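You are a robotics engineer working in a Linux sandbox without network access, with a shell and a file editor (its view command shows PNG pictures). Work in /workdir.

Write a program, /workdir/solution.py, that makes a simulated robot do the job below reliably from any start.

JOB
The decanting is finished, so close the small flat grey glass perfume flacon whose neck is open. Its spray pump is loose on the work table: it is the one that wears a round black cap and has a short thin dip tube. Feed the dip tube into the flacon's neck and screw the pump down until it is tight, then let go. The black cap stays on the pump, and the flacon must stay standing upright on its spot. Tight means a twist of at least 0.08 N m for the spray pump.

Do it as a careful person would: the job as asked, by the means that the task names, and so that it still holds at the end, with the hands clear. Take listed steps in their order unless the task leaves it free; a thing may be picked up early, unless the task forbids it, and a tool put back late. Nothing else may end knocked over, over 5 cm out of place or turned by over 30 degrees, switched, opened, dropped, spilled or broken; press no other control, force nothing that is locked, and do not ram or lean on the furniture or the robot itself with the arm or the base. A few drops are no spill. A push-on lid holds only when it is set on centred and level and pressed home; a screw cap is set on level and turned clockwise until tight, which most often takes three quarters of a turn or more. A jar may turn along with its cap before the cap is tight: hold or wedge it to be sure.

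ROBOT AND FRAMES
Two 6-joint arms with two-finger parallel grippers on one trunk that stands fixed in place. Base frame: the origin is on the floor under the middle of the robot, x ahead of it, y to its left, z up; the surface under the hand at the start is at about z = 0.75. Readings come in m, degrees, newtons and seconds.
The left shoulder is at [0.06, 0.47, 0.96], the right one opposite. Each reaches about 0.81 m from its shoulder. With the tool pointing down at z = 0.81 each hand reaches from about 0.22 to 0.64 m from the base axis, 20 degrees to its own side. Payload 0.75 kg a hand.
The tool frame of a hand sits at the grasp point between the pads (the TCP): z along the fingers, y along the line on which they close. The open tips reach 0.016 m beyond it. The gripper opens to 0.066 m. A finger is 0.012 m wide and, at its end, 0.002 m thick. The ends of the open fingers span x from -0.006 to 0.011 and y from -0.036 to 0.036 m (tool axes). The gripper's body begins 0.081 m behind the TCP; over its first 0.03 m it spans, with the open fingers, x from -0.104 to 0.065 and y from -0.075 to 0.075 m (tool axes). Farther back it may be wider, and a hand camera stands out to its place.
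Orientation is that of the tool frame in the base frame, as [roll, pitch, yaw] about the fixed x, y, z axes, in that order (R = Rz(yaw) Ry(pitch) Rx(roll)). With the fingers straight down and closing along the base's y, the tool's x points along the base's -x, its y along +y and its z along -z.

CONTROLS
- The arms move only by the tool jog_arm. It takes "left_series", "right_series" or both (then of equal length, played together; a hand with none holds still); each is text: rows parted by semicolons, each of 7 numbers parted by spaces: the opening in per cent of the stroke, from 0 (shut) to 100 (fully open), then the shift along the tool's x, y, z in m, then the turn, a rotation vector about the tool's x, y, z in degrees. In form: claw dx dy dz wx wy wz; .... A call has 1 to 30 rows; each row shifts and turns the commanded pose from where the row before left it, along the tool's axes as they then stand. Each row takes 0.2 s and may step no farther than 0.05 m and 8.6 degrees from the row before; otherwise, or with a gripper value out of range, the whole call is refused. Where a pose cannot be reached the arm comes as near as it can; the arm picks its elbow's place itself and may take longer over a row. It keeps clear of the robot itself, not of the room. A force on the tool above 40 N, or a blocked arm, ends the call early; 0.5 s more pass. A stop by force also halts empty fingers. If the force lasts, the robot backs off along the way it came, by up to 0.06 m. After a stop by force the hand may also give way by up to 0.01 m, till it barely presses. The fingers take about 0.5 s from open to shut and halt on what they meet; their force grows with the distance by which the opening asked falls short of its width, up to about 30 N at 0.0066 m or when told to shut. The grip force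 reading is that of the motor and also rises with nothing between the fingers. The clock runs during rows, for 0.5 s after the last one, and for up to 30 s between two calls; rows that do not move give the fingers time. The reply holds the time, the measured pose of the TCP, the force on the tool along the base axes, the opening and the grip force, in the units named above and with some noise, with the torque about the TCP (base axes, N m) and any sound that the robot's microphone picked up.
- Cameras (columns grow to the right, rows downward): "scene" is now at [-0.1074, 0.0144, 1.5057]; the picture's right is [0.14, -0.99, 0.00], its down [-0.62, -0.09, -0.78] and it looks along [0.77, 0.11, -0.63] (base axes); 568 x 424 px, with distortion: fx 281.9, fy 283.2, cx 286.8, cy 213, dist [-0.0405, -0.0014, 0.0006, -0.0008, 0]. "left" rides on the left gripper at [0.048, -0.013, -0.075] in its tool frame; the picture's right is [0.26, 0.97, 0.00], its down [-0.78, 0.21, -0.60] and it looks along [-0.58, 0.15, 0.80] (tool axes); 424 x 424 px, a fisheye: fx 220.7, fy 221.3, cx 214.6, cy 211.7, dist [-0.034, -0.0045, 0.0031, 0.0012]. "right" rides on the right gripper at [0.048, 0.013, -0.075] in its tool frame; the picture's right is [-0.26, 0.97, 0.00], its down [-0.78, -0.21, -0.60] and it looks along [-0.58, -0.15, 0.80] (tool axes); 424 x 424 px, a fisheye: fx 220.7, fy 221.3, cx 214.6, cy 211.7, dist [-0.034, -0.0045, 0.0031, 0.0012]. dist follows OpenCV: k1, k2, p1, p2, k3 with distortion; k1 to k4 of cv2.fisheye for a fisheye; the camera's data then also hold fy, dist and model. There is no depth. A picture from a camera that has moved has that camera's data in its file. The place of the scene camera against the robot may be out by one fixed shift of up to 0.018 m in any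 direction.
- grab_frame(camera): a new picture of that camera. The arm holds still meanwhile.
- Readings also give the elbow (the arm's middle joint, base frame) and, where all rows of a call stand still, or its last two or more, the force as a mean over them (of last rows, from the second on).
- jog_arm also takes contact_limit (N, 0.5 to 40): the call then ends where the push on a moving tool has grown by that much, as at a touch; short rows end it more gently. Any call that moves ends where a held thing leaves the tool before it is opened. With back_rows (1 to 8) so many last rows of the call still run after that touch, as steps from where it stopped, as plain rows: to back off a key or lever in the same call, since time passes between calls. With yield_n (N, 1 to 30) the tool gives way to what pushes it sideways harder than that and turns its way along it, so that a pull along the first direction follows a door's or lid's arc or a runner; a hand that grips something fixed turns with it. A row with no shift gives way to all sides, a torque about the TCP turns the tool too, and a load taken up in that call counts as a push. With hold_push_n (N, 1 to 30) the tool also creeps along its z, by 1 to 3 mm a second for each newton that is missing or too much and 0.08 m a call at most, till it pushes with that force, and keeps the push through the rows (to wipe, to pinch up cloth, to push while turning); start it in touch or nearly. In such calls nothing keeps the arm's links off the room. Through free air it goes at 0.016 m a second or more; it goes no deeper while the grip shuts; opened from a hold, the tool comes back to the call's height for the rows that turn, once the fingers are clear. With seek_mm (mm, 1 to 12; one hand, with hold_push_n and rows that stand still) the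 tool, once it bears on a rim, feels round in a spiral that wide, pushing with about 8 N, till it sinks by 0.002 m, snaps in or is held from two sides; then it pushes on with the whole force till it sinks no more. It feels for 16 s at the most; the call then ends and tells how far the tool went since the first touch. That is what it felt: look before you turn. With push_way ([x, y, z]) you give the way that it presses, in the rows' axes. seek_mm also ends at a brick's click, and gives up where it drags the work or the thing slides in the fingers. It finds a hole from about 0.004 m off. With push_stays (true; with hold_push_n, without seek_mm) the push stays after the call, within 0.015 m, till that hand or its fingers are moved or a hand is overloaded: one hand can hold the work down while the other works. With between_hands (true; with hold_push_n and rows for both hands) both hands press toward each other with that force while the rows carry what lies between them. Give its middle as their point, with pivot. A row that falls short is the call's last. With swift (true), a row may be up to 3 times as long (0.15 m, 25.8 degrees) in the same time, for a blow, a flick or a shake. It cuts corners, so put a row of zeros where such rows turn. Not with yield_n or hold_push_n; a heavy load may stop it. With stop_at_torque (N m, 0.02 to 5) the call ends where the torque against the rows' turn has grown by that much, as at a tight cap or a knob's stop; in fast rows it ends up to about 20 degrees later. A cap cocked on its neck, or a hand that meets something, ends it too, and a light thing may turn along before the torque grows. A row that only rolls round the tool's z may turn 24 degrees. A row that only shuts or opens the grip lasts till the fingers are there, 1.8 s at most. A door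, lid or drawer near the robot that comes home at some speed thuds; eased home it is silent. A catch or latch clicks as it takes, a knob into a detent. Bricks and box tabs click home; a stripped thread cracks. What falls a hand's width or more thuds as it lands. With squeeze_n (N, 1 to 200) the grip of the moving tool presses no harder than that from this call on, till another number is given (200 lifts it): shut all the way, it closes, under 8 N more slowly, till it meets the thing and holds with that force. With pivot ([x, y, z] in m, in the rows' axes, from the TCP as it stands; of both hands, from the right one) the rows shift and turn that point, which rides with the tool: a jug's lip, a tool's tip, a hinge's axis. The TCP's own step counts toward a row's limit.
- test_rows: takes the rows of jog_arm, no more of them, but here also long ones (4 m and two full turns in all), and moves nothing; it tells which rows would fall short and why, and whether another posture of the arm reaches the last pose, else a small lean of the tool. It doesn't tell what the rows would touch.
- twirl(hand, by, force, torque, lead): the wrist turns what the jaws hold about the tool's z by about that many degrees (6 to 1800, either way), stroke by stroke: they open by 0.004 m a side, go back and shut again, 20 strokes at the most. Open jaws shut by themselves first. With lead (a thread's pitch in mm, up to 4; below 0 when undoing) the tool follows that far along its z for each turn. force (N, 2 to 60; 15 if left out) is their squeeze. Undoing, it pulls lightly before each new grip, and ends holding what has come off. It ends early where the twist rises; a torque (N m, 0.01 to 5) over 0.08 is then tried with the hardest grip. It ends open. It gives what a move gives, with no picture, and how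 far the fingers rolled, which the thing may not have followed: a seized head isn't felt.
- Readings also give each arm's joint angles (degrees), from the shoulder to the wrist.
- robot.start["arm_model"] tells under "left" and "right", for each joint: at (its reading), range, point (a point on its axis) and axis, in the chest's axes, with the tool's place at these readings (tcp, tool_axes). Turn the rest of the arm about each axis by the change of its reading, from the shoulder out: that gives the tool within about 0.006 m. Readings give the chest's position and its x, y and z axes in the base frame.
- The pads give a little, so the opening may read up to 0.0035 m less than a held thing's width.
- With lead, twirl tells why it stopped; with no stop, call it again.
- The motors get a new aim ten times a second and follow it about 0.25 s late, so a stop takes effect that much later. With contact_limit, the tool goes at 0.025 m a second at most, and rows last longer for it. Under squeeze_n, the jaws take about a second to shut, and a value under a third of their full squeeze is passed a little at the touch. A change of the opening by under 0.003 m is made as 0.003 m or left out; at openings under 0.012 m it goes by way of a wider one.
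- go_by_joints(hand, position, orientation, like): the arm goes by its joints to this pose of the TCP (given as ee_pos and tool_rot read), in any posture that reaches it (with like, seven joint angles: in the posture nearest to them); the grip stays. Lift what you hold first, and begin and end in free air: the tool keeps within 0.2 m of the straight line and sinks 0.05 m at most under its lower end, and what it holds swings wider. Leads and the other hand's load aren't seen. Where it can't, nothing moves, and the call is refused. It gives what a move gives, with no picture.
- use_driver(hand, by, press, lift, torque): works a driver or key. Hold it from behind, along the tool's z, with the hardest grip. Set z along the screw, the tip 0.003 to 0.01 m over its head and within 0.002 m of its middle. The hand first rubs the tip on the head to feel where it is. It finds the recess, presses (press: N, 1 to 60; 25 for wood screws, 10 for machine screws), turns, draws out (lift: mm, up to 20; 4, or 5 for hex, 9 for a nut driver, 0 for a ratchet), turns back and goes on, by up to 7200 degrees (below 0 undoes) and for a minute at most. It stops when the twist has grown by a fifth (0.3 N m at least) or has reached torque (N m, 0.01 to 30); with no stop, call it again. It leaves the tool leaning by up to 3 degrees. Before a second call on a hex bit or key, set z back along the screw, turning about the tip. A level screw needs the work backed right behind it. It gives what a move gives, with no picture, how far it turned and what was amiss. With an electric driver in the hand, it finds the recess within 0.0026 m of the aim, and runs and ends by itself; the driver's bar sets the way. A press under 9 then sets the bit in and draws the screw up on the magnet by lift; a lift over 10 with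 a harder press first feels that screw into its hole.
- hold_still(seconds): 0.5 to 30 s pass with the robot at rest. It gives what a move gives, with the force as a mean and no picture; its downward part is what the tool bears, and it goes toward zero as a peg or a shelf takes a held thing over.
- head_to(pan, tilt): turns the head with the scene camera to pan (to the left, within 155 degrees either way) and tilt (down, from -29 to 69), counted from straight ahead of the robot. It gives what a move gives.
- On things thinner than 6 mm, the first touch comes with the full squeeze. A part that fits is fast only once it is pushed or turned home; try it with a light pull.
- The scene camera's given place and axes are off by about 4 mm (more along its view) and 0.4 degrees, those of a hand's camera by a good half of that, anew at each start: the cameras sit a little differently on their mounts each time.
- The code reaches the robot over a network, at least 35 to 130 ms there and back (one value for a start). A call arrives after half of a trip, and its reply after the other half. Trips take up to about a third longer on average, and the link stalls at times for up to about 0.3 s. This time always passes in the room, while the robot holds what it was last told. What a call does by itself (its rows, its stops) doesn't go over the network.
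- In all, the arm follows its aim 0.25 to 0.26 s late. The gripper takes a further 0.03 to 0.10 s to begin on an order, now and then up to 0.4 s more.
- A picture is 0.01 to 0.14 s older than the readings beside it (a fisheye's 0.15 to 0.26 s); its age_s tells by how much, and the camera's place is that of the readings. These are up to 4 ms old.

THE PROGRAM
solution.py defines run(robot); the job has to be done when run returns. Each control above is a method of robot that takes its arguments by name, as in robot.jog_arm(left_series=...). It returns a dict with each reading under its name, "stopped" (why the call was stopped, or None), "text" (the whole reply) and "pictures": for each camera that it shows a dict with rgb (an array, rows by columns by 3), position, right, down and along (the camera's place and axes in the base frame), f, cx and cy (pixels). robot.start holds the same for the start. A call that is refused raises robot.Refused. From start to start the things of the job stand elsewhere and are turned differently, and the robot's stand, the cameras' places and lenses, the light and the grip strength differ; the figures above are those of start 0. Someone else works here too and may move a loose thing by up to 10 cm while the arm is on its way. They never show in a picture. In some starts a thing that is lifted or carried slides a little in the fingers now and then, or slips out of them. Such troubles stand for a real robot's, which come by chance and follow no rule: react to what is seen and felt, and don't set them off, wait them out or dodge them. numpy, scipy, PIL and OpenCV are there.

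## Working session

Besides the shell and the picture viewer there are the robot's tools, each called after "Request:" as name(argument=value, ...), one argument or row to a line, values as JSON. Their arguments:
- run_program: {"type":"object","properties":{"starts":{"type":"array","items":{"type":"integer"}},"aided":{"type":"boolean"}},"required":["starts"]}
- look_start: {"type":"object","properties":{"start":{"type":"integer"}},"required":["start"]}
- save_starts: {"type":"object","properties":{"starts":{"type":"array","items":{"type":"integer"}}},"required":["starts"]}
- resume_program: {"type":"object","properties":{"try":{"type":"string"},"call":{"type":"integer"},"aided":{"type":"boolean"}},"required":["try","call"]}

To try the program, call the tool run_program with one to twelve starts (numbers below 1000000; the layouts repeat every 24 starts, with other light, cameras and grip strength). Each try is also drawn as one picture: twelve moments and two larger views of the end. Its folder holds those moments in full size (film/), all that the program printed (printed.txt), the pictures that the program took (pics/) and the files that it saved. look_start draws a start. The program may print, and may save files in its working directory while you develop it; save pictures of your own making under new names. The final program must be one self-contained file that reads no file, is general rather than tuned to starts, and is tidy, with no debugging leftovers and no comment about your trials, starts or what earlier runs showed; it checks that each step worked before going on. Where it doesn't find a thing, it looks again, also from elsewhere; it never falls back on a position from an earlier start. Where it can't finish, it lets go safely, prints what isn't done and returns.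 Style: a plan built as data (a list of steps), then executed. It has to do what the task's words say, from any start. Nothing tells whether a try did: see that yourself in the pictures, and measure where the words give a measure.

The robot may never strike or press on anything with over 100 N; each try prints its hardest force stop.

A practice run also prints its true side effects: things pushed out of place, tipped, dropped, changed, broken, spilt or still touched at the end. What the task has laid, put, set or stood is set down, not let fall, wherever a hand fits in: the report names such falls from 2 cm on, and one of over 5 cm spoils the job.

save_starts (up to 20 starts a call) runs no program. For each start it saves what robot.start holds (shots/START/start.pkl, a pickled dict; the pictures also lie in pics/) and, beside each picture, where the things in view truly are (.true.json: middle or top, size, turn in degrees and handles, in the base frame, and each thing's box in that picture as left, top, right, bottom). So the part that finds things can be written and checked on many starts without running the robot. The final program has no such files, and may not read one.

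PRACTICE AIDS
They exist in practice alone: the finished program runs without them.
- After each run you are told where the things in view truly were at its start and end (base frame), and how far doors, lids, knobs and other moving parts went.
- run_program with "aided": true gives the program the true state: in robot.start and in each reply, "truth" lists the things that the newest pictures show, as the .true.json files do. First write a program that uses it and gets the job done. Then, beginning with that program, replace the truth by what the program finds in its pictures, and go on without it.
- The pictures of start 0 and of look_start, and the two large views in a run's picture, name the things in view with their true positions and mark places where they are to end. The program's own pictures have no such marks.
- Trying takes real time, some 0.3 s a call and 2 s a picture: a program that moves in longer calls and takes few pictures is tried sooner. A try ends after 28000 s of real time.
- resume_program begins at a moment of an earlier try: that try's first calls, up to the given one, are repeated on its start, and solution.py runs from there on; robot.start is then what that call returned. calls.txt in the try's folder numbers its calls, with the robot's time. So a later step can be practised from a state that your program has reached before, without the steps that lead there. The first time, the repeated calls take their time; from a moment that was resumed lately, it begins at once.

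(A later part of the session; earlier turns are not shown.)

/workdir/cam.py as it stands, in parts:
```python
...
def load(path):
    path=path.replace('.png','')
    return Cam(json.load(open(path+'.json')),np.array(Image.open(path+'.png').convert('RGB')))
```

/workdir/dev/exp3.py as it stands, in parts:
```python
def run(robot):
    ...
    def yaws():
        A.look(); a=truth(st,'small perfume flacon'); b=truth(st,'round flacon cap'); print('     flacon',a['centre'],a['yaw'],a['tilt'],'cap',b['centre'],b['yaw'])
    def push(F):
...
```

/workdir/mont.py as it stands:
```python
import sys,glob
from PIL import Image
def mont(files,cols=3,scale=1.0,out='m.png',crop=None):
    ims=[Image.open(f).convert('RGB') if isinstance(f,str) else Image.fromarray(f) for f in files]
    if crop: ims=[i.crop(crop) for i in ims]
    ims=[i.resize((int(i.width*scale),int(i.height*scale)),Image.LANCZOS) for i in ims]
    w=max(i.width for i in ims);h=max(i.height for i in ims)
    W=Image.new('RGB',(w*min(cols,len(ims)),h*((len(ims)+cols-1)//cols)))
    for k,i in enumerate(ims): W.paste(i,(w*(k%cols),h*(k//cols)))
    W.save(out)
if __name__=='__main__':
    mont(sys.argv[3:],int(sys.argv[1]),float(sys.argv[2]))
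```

View /workdir/m.png

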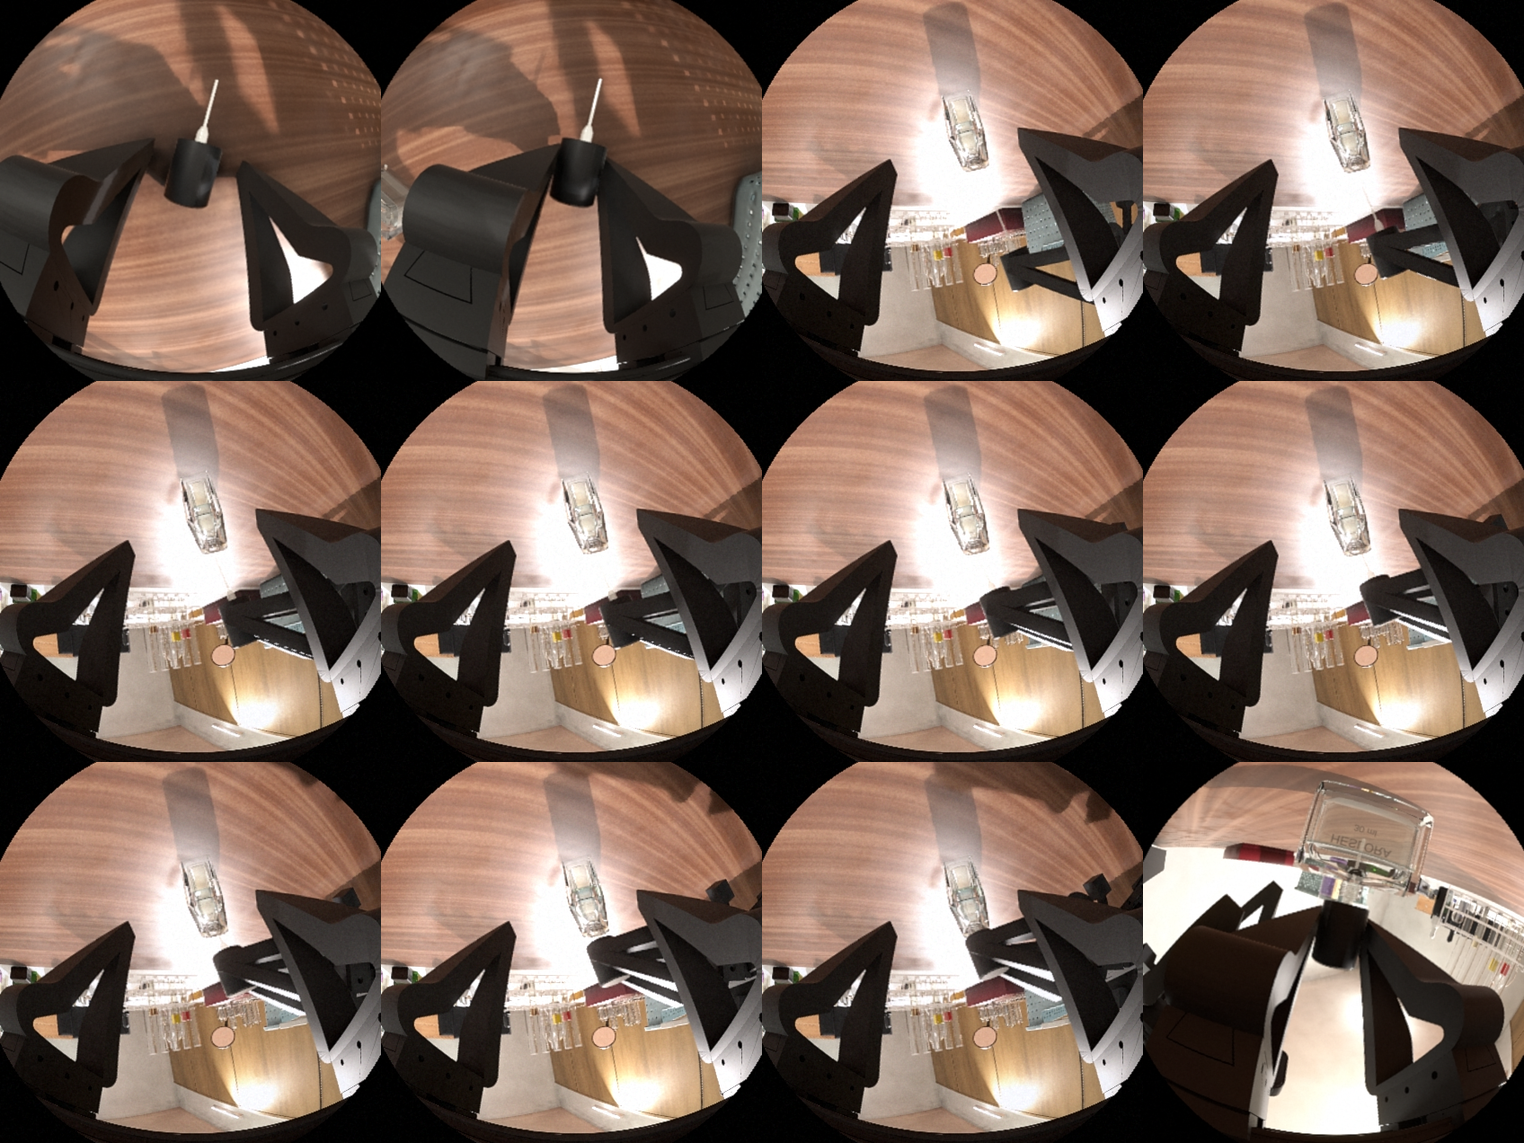

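```bash
mkdir -p /workdir/src; cd /workdir; cat > src/a_geometry.py <<'E'
"""Close the small perfume flacon: feed its spray pump into the neck and screw it tight."""
from collections import namedtuple
from itertools import product

import cv2
import numpy as np
from scipy.optimize import least_squares
from scipy.spatial.transform import Rotation

UP = np.array([0.0, 0.0, 1.0])
TABLE = 0.75

# The pump, measured along its axis from the middle of its black cap.
CAP_RADIUS, CAP_HALF, HOUSING_END, TUBE_END = 0.011, 0.014, 0.022, 0.047
# The flacon, measured from the middle of its mouth.
FLACON_HEIGHT, FLACON_HALF_WIDTH, FLACON_HALF_DEPTH = 0.052, 0.027, 0.0115
SEATED = 0.009          # height of the cap's middle over the mouth when the pump sits on the thread


# ---------------------------------------------------------------- geometry

def unit(v):
    v = np.asarray(v, float)
    return v / np.linalg.norm(v, axis=-1, keepdims=True)


def length(v):
    return np.linalg.norm(v, axis=-1)


def turn(vector):
    """Rotation matrix of a rotation vector in degrees."""
    return Rotation.from_rotvec(vector, degrees=True).as_matrix()


def turn_vector(matrix):
    return Rotation.from_matrix(matrix).as_rotvec(degrees=True)


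def about(axis, degrees):
    return turn(np.multiply.outer(np.asarray(degrees, float), np.eye(3)["xyz".index(axis)]))


def heading(degrees):
    return about("z", degrees)[..., 0]


def azimuth(v):
    return np.degrees(np.arctan2(v[..., 1], v[..., 0]))


def wrap(degrees, period=360):
    return (degrees + period / 2) % period - period / 2


def frame(z, y):
    z = unit(z)
    y = unit(y - z * (y @ z))
    return np.column_stack([np.cross(y, z), y, z])


def leaning(toward, lean, spin=0.0):
    """Tool axes with the fingers `lean` degrees off the vertical, pointing to the azimuth `toward`.

    With no spin the hand camera is on the lower side."""
    return about("z", toward) @ about("y", 180.0 - np.asarray(lean)) @ about("z", spin)


def ring(radius, z, count=24):
    return heading(np.arange(count) * 360 / count) * radius + z * UP


def slab(a, b, chamfer, z):
    return np.array([[i * x, j * y, z] for i in (1, -1) for j in (1, -1)
                     for x, y in ((a, b - chamfer), (a - chamfer, b))])


def choices(*ranges):
    """Every combination of the given values, as one array for each range."""
    return np.array(list(product(*ranges)), float).T
E
cat > src/b_vision.py <<'E'


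# ---------------------------------------------------------------- vision

CAP_SHAPE = np.vstack([ring(CAP_RADIUS, -CAP_HALF), ring(CAP_RADIUS, CAP_HALF - 0.0005)])
BODY_SHAPE = np.vstack([slab(FLACON_HALF_WIDTH, FLACON_HALF_DEPTH, 0.003, -FLACON_HEIGHT),
                        slab(FLACON_HALF_WIDTH, FLACON_HALF_DEPTH, 0.003, -0.012),
                        slab(0.0235, 0.009, 0.0025, -0.008)])
LAYERS = {"red": (1, 0, 0), "blue": (0, 0, 1), "light": (0.33, 0.34, 0.33),
          "pale": (-1, 0, 1), "grey": (-2, 2.6, -0.6)}

Sight = namedtuple("Sight", "place axes score")


class View:
    """One picture and the camera that took it."""

    def __init__(self, picture):
        self.picture = picture
        self.eye = np.array(picture["position"], float)
        u, _, v = np.linalg.svd(np.column_stack([picture[k] for k in ("right", "down", "along")]))
        self.axes = u @ v
        self.rgb = picture["rgb"].astype(np.float32)
        self.pixel = 1 / picture["f"]
        self.layers = {}

    def project(self, points):
        x, y, z = np.moveaxis((points - self.eye) @ self.axes, -1, 0)
        p, k = self.picture, self.picture["dist"]
        if p["model"] == "fisheye":
            r = np.hypot(x, y) + 1e-12
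            t = np.arctan2(r, z)
            gain = t * np.polyval([k[3], k[2], k[1], k[0], 1], t * t) / r
            u, v = x * gain, y * gain
        else:
            x, y = x / z, y / z
            r2 = x * x + y * y
            gain = np.polyval([k[4], k[1], k[0], 1], r2)
            u = x * gain + 2 * k[2] * x * y + k[3] * (r2 + 2 * x * x)
            v = y * gain + 2 * k[3] * x * y + k[2] * (r2 + 2 * y * y)
        return np.stack([u * p["f"] + p["cx"], v * p["fy"] + p["cy"]], -1)

    def at(self, name, blur, pixels):
        """Samples of one mix of the logarithms of the colours."""
        if (name, blur) not in self.layers:
            logs = np.log(cv2.GaussianBlur(self.rgb, (0, 0), blur) + 10)
            self.layers[name, blur] = logs @ np.float32(LAYERS[name])
        return cv2.remap(self.layers[name, blur], pixels.astype(np.float32), None,
                         cv2.INTER_LINEAR, borderMode=cv2.BORDER_REPLICATE)

    def across(self, points, normals, places, axes):
        """Pixels of a model's points for many poses, and their normals in the picture."""
        pixels = self.project(places[:, None] + points @ axes.transpose(0, 2, 1))
        steps = self.project(places[0] + (points + 1e-4 * normals) @ axes[0].T) - pixels[0]
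        return pixels, unit(steps)


def outline(shape, eye, count):
    """Points and outward normals on the silhouette of a convex shape."""
    centre = shape.mean(0)
    seen = (shape - eye) @ frame(centre - eye, np.array([0.31, 0.52, 0.79]))
    flat = seen[:, :2] / seen[:, 2:]
    first = cv2.convexHull(flat.astype(np.float32), returnPoints=False).ravel()
    second = np.roll(first, -1)
    run = np.r_[0, np.cumsum(length(flat[second] - flat[first]))]
    where = np.interp((np.arange(count) + 0.5) / count * run[-1], run, np.arange(len(run)))
    a, b = shape[first[where.astype(int)]], shape[second[where.astype(int)]]
    points = a + (b - a) * (where % 1)[:, None]
    normals = unit(np.cross(b - a, points - eye))
    return points, normals * np.sign(((points - centre) * normals).sum(1, keepdims=True))


def cap_score(view, places, axes, width):
    """How much darker the picture is inside the cap's silhouette than outside."""
    eye = (view.eye - places[0]) @ axes[0]
    pixels, normals = view.across(*outline(CAP_SHAPE, eye, 64), places, axes)
    outer, inner = (view.at("red", 0.6 * width, pixels + normals * s) for s in (width, -width))
    return np.tanh((outer - inner) / 0.5).mean(1)


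def tube_ridge(view, places, axes, width, stations):
    """How much whiter the picture is on the pump's axis than beside it, at these stations."""
    eye = (view.eye - places[0]) @ axes[0]
    pixels, normals = view.across(np.outer(stations, UP), unit(np.cross(UP, eye)), places, axes)
    aside = normals * (width + 0.0012 / (length(eye) * view.pixel))
    ridge = 0
    for name in ("blue", "pale"):
        on, left, right = (view.at(name, 0.6 * width, pixels + s) for s in (0, aside, -aside))
        ridge = ridge + on - np.maximum(left, right)
    return ridge


def tube_score(view, places, axes, width):
    stations = np.linspace(HOUSING_END - 0.002, TUBE_END - 0.002, 14)
    return np.tanh(tube_ridge(view, places, axes, width, stations) / 0.3).mean(1)


def pump_score(view, places, axes, width):
    step = width * view.pixel * length(view.eye - places[0])
    ends = tube_ridge(view, places, axes, width, TUBE_END + step * np.array([-1, 1, 2]))
    tip = np.tanh((ends[:, 0] - np.maximum(ends[:, 1:].max(1), 0)) / 0.6)
    return cap_score(view, places, axes, width) + 0.6 * tube_score(view, places, axes, width) + 0.15 * tip


def flacon_score(view, places, axes, width):
    """How well the flacon's silhouette parts grey glass from brown wood."""
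    eye = (view.eye - places[0]) @ axes[0]
    pixels, normals = view.across(*outline(BODY_SHAPE, eye, 96), places, axes)
    blur = 0.6 * width
    outer, inner = pixels + normals * width, pixels - normals * width
    grey = view.at("grey", blur, inner) - view.at("grey", blur, outer)
    edge = np.abs(view.at("light", blur, inner) - view.at("light", blur, outer))
    return np.tanh(grey / 0.2).mean(1) + 0.3 * np.tanh(edge / 0.2).mean(1)


def fit(score, view, place, axes, spread, widths, doubt=None, count=240):
    """Refine a pose by cross-entropy search.

    `spread` gives the first reach of the search, `doubt` how far the pose may plausibly be off:
    three shifts and three turns each, along the base axes."""
    random = np.random.default_rng(0)
    spread = np.array(spread, float)
    doubt = 3 * spread if doubt is None else np.array(doubt, float)
    mean, cover = np.zeros(6), np.eye(6)
    for width in widths:
        tries = mean + random.standard_normal((count, 6)) @ np.linalg.cholesky(cover + 1e-9 * np.eye(6)).T
        tries[0] = mean
        moves = tries * spread
        marks = score(view, place + moves[:, :3], turn(moves[:, 3:]) @ axes, width)
        marks = marks - 0.004 * ((moves / (doubt + 1e-12)) ** 2).sum(1)
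        best = tries[np.argsort(-marks)[:count // 10]] - mean
        mean, cover = mean + best.mean(0), 0.3 * cover + 0.7 * best.T @ best / len(best)
    move = mean * spread
    place, axes = place + move[:3], turn(move[3:]) @ axes
    return Sight(place, axes, float(score(view, place[None], axes[None], widths[-1])[0]))


def blobs(view, layer, sign, size, z, centre, half, count):
    """Places at height z, within a window, where a patch stands out from all that is round it."""
    step = 0.002
    x, y = (np.arange(c - h - 2 * size, c + h + 2 * size, step) for c, h in zip(centre, half))
    grid = np.stack([*np.meshgrid(x, y, indexing="ij"), np.full((len(x), len(y)), z)], -1)
    flat = cv2.GaussianBlur(sign * view.at(layer, 0.6, view.project(grid)), (0, 0), 0.003 / step)
    reach = int(size / step)
    disc = cv2.getStructuringElement(cv2.MORPH_ELLIPSE, (2 * reach + 1,) * 2)
    stands = cv2.GaussianBlur(cv2.morphologyEx(flat, cv2.MORPH_TOPHAT, disc), (0, 0), reach / 2.5)
    peaks = (stands == cv2.dilate(stands, disc)) & (np.abs(grid[..., :2] - centre[:2]) < half).all(-1)
    return grid[peaks][np.argsort(-stands[peaks])[:count]]


def search(score, view, spots, poses, height_doubt):
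    """The best fit of a thing that rests on the table at one of the spots, turned like one of the poses."""
    found = []
    for spot in spots:
        pixel = view.pixel * length(spot - view.eye)
        widths = [max(1.0, round(2 * w / pixel) / 2) for w in (0.003, 0.002, 0.001)]
        starts = sorted((fit(score, view, spot, axes, (0.004, 0.004, 0, 0, 0, 12), widths[:1] * 3, count=60)
                         for axes in poses), key=lambda sight: -sight.score)
        for start in starts[:2]:
            found.append(fit(score, view, start.place, start.axes, (0.003, 0.003, height_doubt, 0, 0, 8),
                             np.repeat(widths, 3), count=120))
    return sorted(found, key=lambda sight: -sight.score)


def search_pump(view, centre, half, height_doubt=0.002):
    z = TABLE + CAP_RADIUS
    poses = [frame(heading(a), UP) for a in range(0, 360, 30)]
    return search(pump_score, view, blobs(view, "red", -1, 0.02, z, centre, half, 5), poses, height_doubt)


def search_flacon(view, centre, half, height_doubt=0.002):
    spots = blobs(view, "grey", 1, 0.04, TABLE + FLACON_HEIGHT / 2, centre, half, 5)
    poses = about("z", range(0, 180, 30))
    return search(flacon_score, view, spots + UP * FLACON_HEIGHT / 2, poses, height_doubt)
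E
cat > tools.py <<'E'
import json,pickle,glob,numpy as np,cv2
from PIL import Image
from mont import mont
np.set_printoptions(precision=4,suppress=True,linewidth=170)
def source(parts='abcdefgh'):
    return ''.join(open(f).read() for f in sorted(glob.glob('/workdir/src/*.py')) if f.split('/')[-1][0] in parts)
def pic(path):
    path=path.replace('.png',''); d=json.load(open(path+'.json')); d['rgb']=np.array(Image.open(path+'.png').convert('RGB')); return d
def shot_truth(i):
    seen={}
    for c in ['scene','left','right']:
        for t in json.load(open(f'/workdir/shots/{i}/pics/000_{c}.true.json'))['things']: seen[t['name']]=t
    return seen
E
cat > t_scene.py <<'E'
from tools import *
import time
exec(source('ab'))
for i in list(range(24))+list(range(100,120)):
    T=shot_truth(i); v=View(pic(f'shots/{i}/pics/000_scene')); t0=time.time()
    c=np.array([0.42,0]); h=np.array([0.21,0.3])
    P=search_pump(v,c,h); F=search_flacon(v,c,h)
    def rep(S,t,az):
        e=S[0].place-t; other=[s for s in S if length(s.place-S[0].place)>0.02]
        return '%s %6.1f s=%.2f next=%.2f %s'%((e*1000).round(0),az,S[0].score,other[0].score if other else 0,other[0].place[:2].round(2) if other else '')
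    p=T['round flacon cap']; f=T['small perfume flacon']
    print(i,'P',rep(P,np.array(p['centre']),wrap(azimuth(P[0].axes[:,2])-(p['yaw']-90))),'| F',rep(F,np.array(f['centre'])+UP*.026,wrap(azimuth(F[0].axes[:,0])-f['yaw'],180)),'%.1fs'%(time.time()-t0))
E
python t_scene.py
```

```text
0 P [ 99. 218.   2.] -136.7 s=0.89 next=0.85 [ 0.63 -0.13] | F [  7. -10.   1.]   -5.3 s=0.65 next=0.58 [0.46 0.32] 0.4s
1 P [104. 192.   0.] -136.8 s=0.85 next=0.77 [ 0.56 -0.18] | F [210. -67.  -5.]  -25.1 s=0.88 next=0.63 [ 0.37 -0.11] 0.4s
2 P [  94. -185.   -2.]  120.1 s=0.78 next=0.74 [0.6 0.1] | F [291. -85.  -3.]  -56.5 s=0.84 next=0.62 [ 0.58 -0.27] 0.4s
3 P [ 109. -248.   -2.] -123.2 s=0.83 next=0.72 [ 0.57 -0.01] | F [ 5. 10.  0.]   23.3 s=0.58 next=0.57 [ 0.47 -0.3 ] 0.4s
4 P [  23. -247.    1.]  179.5 s=0.91 next=0.76 [ 0.62 -0.03] | F [ 145. -267.   -2.]    5.0 s=0.55 next=0.54 [ 0.59 -0.06] 0.4s
5 P [ 101. -205.   -2.]  -67.2 s=0.89 next=0.77 [0.58 0.16] | F [ 6. -6. -2.]    2.4 s=0.86 next=0.56 [0.63 0.24] 0.4s
6 P [  68. -335.    1.]   -3.6 s=0.81 next=0.72 [ 0.58 -0.02] | F [ 163. -176.   -4.]  -84.1 s=0.92 next=0.74 [0.47 0.04] 0.4s
7 P [ 3. 15. -0.]   -0.3 s=0.86 next=0.72 [ 0.63 -0.16] | F [ 6. 16. -3.]   -3.2 s=0.59 next=0.52 [ 0.64 -0.2 ] 0.4s
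8 P [ 109. -210.   -2.]  -69.4 s=0.79 next=0.78 [ 0.59 -0.08] | F [ 228. -151.   -3.]   -3.3 s=1.05 next=0.70 [ 0.59 -0.3 ] 0.4s
9 P [ 107. -197.   -2.]  -65.1 s=0.78 next=0.77 [0.48 0.03] | F [17.  5. -6.]   -2.3 s=0.71 next=0.69 [ 0.59 -0.28] 0.4s
10 P [ 78. 195.   0.] -129.2 s=0.87 next=0.81 [ 0.57 -0.07] | F [ 1. -0. -0.]    1.9 s=0.67 next=0.64 [ 0.54 -0.27] 0.4s
11 P [  91. -203.   -2.]  -63.7 s=0.92 next=0.70 [ 0.57 -0.12] | F [ 279. -159.   -4.]   66.4 s=0.96 next=0.62 [ 0.31 -0.07] 0.4s
12 P [146. 120.   0.] -127.0 s=0.94 next=0.88 [0.57 0.18] | F [166. -60.  -2.]   89.4 s=0.91 next=0.71 [ 0.44 -0.11] 0.4s
13 P [124. 243.  -2.] -127.2 s=0.96 next=0.82 [0.62 0.15] | F [12. -6. -6.]    2.7 s=0.77 next=0.47 [0.48 0.28] 0.4s
14 P [  97. -189.   -2.]  -57.6 s=1.20 next=0.74 [ 0.59 -0.29] | F [-0. 10. -3.]    7.3 s=0.73 next=0.73 [ 0.55 -0.13] 0.4s
15 P [20.  5.  1.]   -1.2 s=0.82 next=0.82 [ 0.6  -0.23] | F [ 312. -101.    1.]   27.4 s=0.63 next=0.60 [ 0.33 -0.09] 0.4s
16 P [  91. -212.   -3.]  117.3 s=0.75 next=0.73 [ 0.57 -0.03] | F [ 121. -101.    1.]   54.0 s=0.87 next=0.62 [ 0.48 -0.03] 0.4s
17 P [ 98. -86.   1.]  106.9 s=0.99 next=0.90 [ 0.62 -0.18] | F [ 225. -143.   -2.]  -54.3 s=0.72 next=0.69 [0.35 0.02] 0.4s
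18 P [ 135. -301.   -1.]  175.0 s=1.07 next=0.88 [0.49 0.04] | F [ 190. -276.   13.]   88.6 s=0.63 next=0.59 [0.43 0.02] 0.4s
19 P [  90. -194.    2.] -138.6 s=1.06 next=0.98 [0.48 0.03] | F [195. -57.  -2.]   -0.1 s=0.73 next=0.65 [ 0.42 -0.11] 0.4s
20 P [79. 23. -4.]  140.2 s=0.83 next=0.81 [ 0.57 -0.24] | F [  4. -14.  -3.]    5.6 s=0.86 next=0.66 [0.54 0.29] 0.4s
21 P [  88. -204.   -3.]  -67.0 s=0.82 next=0.79 [0.59 0.19] | F [ 284. -155.   -5.]  -40.4 s=1.11 next=0.66 [ 0.33 -0.02] 0.4s
22 P [ 86. -87.  -4.]  -57.3 s=0.93 next=0.90 [ 0.56 -0.18] | F [ 238. -243.   -2.]   58.0 s=1.02 next=0.64 [ 0.56 -0.29] 0.4s
23 P [126. 200.  -1.] -132.7 s=0.97 next=0.89 [ 0.57 -0.02] | F [  79. -131.    1.]   27.2 s=0.63 next=0.58 [ 0.57 -0.17] 0.4s
100 P [  28. -232.   -1.]  179.6 s=0.74 next=0.71 [ 0.61 -0.14] | F [-2. -7. -6.]   -0.3 s=0.64 next=0.59 [ 0.59 -0.19] 0.4s
101 P [19.  2. -2.]   -1.9 s=0.70 next=0.39 [0.6  0.28] | F [17. -0. -3.]   -6.2 s=0.60 next=0.43 [0.54 0.25] 0.4s
102 P [ 123. -361.    1.]   -2.1 s=1.00 next=0.75 [ 0.57 -0.02] | F [ 155. -156.   -3.]  -89.0 s=0.88 next=0.67 [0.47 0.04] 0.4s
103 P [24.  1. -0.]   -3.1 s=0.64 next=0.27 [0.61 0.3 ] | F [19.  7. -4.]   -8.1 s=0.51 next=0.49 [ 0.65 -0.21] 0.4s
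104 P [ 94. -81.  -1.]  108.5 s=0.84 next=0.81 [ 0.56 -0.26] | F [ 212. -132.   -5.]   -2.1 s=0.89 next=0.57 [ 0.39 -0.03] 0.4s
105 P [ 121. -283.   -2.]  175.1 s=1.04 next=0.82 [ 0.57 -0.17] | F [ 274. -106.   -6.]  -69.3 s=1.03 next=0.75 [ 0.34 -0.06] 0.4s
106 P [  97. -195.   -4.]  -63.1 s=1.00 next=0.79 [ 0.57 -0.06] | F [184. -88.  -1.]  -65.6 s=1.08 next=0.56 [ 0.45 -0.06] 0.4s
107 P [  87. -201.   -1.]  -72.1 s=0.94 next=0.88 [ 0.47 -0.03] | F [ 277. -147.   -4.]  -63.1 s=0.64 next=0.60 [ 0.31 -0.07] 0.4s
108 P [ 95. 128.   1.] -138.9 s=0.99 next=0.83 [ 0.58 -0.07] | F [169. -62.  -6.]  -82.1 s=0.85 next=0.60 [ 0.58 -0.29] 0.4s
109 P [100. 147.   2.] -133.2 s=0.94 next=0.83 [0.59 0.04] | F [159. -66.  -3.]   23.7 s=1.11 next=0.78 [ 0.46 -0.13] 0.4s
110 P [ 12. 198.  -0.] -139.8 s=0.78 next=0.77 [ 0.62 -0.28] | F [ 141. -224.   -4.]   16.5 s=0.70 next=0.67 [ 0.44 -0.06] 0.4s
111 P [11.  5.  1.]    1.5 s=0.88 next=0.85 [ 0.58 -0.23] | F [18.  5. -8.]    0.9 s=0.64 next=0.54 [ 0.6 -0.2] 0.4s
112 P [ 88. 167.   1.] -128.6 s=0.94 next=0.75 [ 0.58 -0.02] | F [15.  3. -6.]   -5.0 s=0.66 next=0.59 [ 0.48 -0.31] 0.4s
113 P [9. 9. 1.]    0.2 s=0.86 next=0.73 [ 0.55 -0.21] | F [16.  9. -4.]    0.1 s=0.66 next=0.55 [ 0.57 -0.23] 0.4s
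114 P [  90. -262.    1.]  175.4 s=0.91 next=0.79 [ 0.58 -0.17] | F [ 188. -145.   -4.]   67.7 s=0.80 next=0.54 [0.42 0.02] 0.4s
115 P [ 82. 195.   0.] -130.2 s=0.87 next=0.80 [ 0.59 -0.18] | F [18. -3. -2.]    1.2 s=0.61 next=0.60 [ 0.59 -0.29] 0.4s
116 P [  98. -198.   -2.]  -69.1 s=0.89 next=0.87 [0.58 0.22] | F [109. -88.  -0.]  -81.4 s=0.96 next=0.84 [ 0.5  -0.14] 0.4s
117 P [ 130. -263.    1.]  178.1 s=1.09 next=0.97 [ 0.57 -0.19] | F [ 266. -159.   -6.]  -70.2 s=1.01 next=0.59 [ 0.34 -0.03] 0.4sTraceback (most recent call last):
  File "/workdir/t_scene.py", line 11, in <module>
    p=T['round flacon cap']; f=T['small perfume flacon']
      ~^^^^^^^^^^^^^^^^^^^^
KeyError: 'round flacon cap'
```

```bash
cd /workdir; cat > t_wood.py <<'E'
from tools import *
exec(source('ab'))
ims=[]
for i in [1,3,7,16,20,23,101,103,110,118]:
    v=View(pic(f'shots/{i}/pics/000_scene'))
    x=np.arange(0.72,0.15,-0.002); y=np.arange(0.4,-0.4,-0.002)
    g=np.stack([*np.meshgrid(x,y,indexing='ij'),np.full((len(x),len(y)),TABLE)],-1); uv=v.project(g).astype(np.float32)
    rgb=cv2.remap(v.picture['rgb'],uv[...,0],uv[...,1],cv2.INTER_LINEAR)
    c=(np.abs(g[...,0]-0.37)<0.13)&(np.abs(g[...,1])<0.22)
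    G=v.at('grey',0.8,uv); Pl=v.at('pale',0.8,uv); L=v.at('light',0.8,uv)
    print(i,np.percentile(G[c],[2,25,50,75,98]),np.percentile(Pl[c],[2,25,50,75,98]),np.percentile(L[c],[2,25,50,75,98]))
    G=G-np.median(G[c])
    ims+=[rgb,np.repeat(np.clip(128+G*300,0,255).astype(np.uint8)[...,None],3,-1)]
mont(ims,4,1)
E
python t_wood.py
```

```text
1 [-0.4005 -0.3407 -0.3104 -0.2828 -0.1286] [-0.4064 -0.3421 -0.3015 -0.2559 -0.1272] [4.7631 4.9263 4.9864 5.0456 5.2062]
3 [-0.4328 -0.3741 -0.327  -0.2657 -0.0825] [-0.4498 -0.394  -0.3455 -0.2566 -0.1343] [4.837  4.9382 4.9968 5.0877 5.3174]
7 [-0.556  -0.5135 -0.4785 -0.4442 -0.352 ] [-0.5171 -0.4646 -0.4257 -0.3907 -0.2811] [4.664  4.7574 4.818  4.8698 5.0011]
16 [-0.4992 -0.4519 -0.4002 -0.3633 -0.245 ] [-0.4545 -0.4082 -0.3559 -0.3132 -0.1975] [4.6742 4.7797 4.8366 4.9001 5.0855]
20 [-0.4965 -0.439  -0.3976 -0.3537 -0.2162] [-0.5021 -0.4354 -0.3906 -0.3446 -0.2004] [4.2281 4.5857 4.6686 4.7696 5.0185]
23 [-0.5048 -0.4445 -0.3936 -0.3317 -0.2477] [-0.4953 -0.437  -0.3886 -0.3183 -0.217 ] [4.7613 4.8769 4.9474 5.0394 5.246 ]
101 [-0.5051 -0.4374 -0.4043 -0.3646 -0.2562] [-0.4668 -0.4016 -0.3667 -0.3328 -0.2105] [4.5128 4.7821 4.8538 4.9262 5.1122]
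103 [-0.5276 -0.4737 -0.4358 -0.3953 -0.3152] [-0.5074 -0.4568 -0.4196 -0.3791 -0.2726] [4.622  4.7465 4.8013 4.8583 5.0145]
110 [-0.4957 -0.4478 -0.4176 -0.3876 -0.1897] [-0.3849 -0.3248 -0.2948 -0.2617 -0.1177] [4.407  4.6316 4.7003 4.7655 4.9192]
118 [-0.5046 -0.4575 -0.4215 -0.386  -0.2339] [-0.5241 -0.4645 -0.4274 -0.3873 -0.2689] [4.5262 4.6788 4.7358 4.7917 4.9323]
```

View /workdir/m.png

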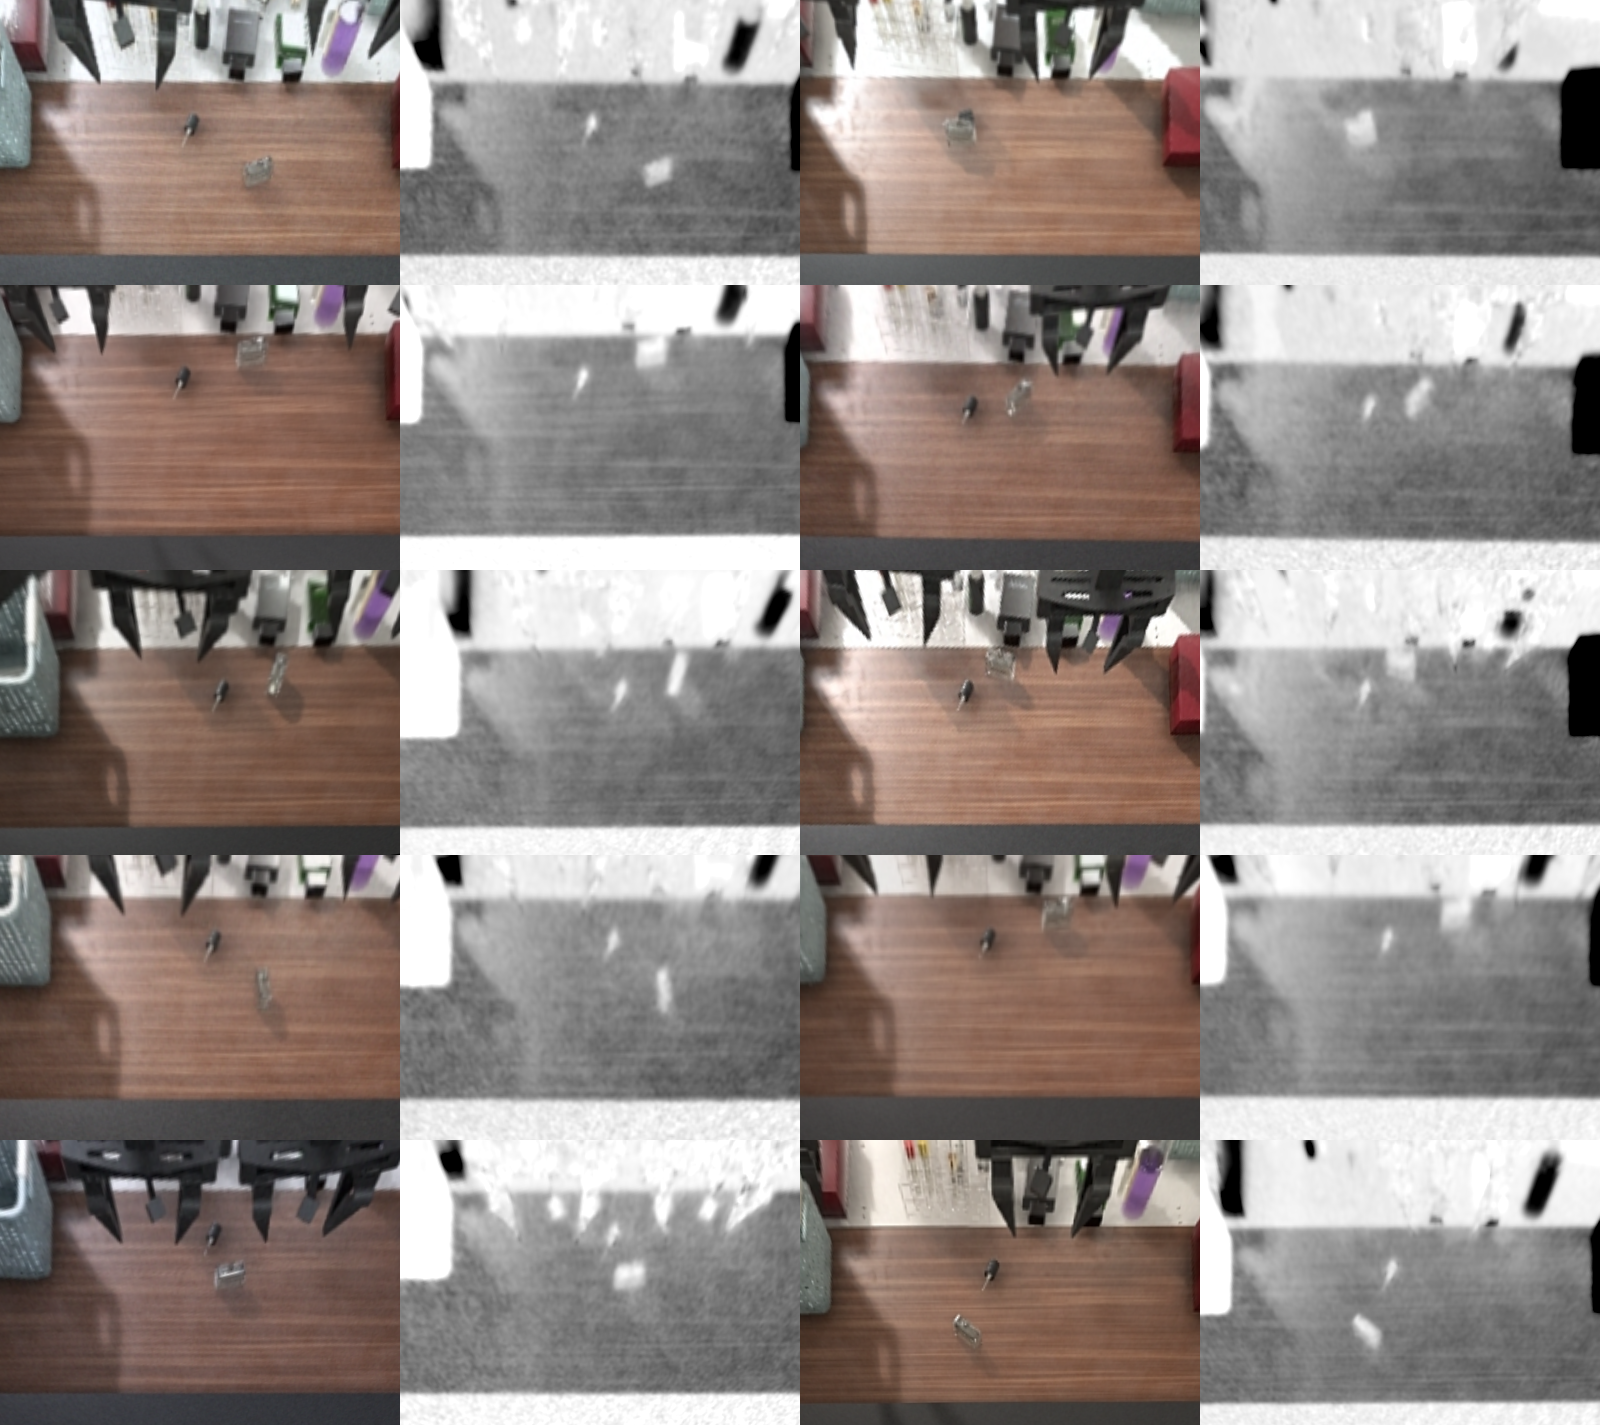

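```bash
cd /workdir; cat > t_close.py <<'E'
from tools import *
exec(source('ab'))
def crop(v,P,half=0.05,n=200):
    a=unit(P-v.eye); r=unit(np.cross(a,UP)); d=np.cross(a,r); g=np.linspace(-half,half,n)
    return v.project(P+g[None,:,None]*r+g[:,None,None]*d).astype(np.float32)
ims=[]
for run in (1,12,19):
    L=pickle.load(open(f'runs/018_start{run}/log.pkl','rb'))
    for k in (1,5,9,13,17,21,25,29):
        h,q,qc,p,R,d,T=L[k]; f=[t for t in T if t['name']=='small perfume flacon']
        if not f: continue
        v=View(d); P=np.array(f[0]['centre']); uv=crop(v,P)
        G=v.at('grey',0.8,uv)
        ims+=[cv2.remap(d['rgb'],uv[...,0],uv[...,1],cv2.INTER_CUBIC),np.repeat(np.clip(200+G*350,0,255).astype(np.uint8)[...,None],3,-1)]
mont(ims,8,1)
E
python t_close.py
```

```text
(no output)
```

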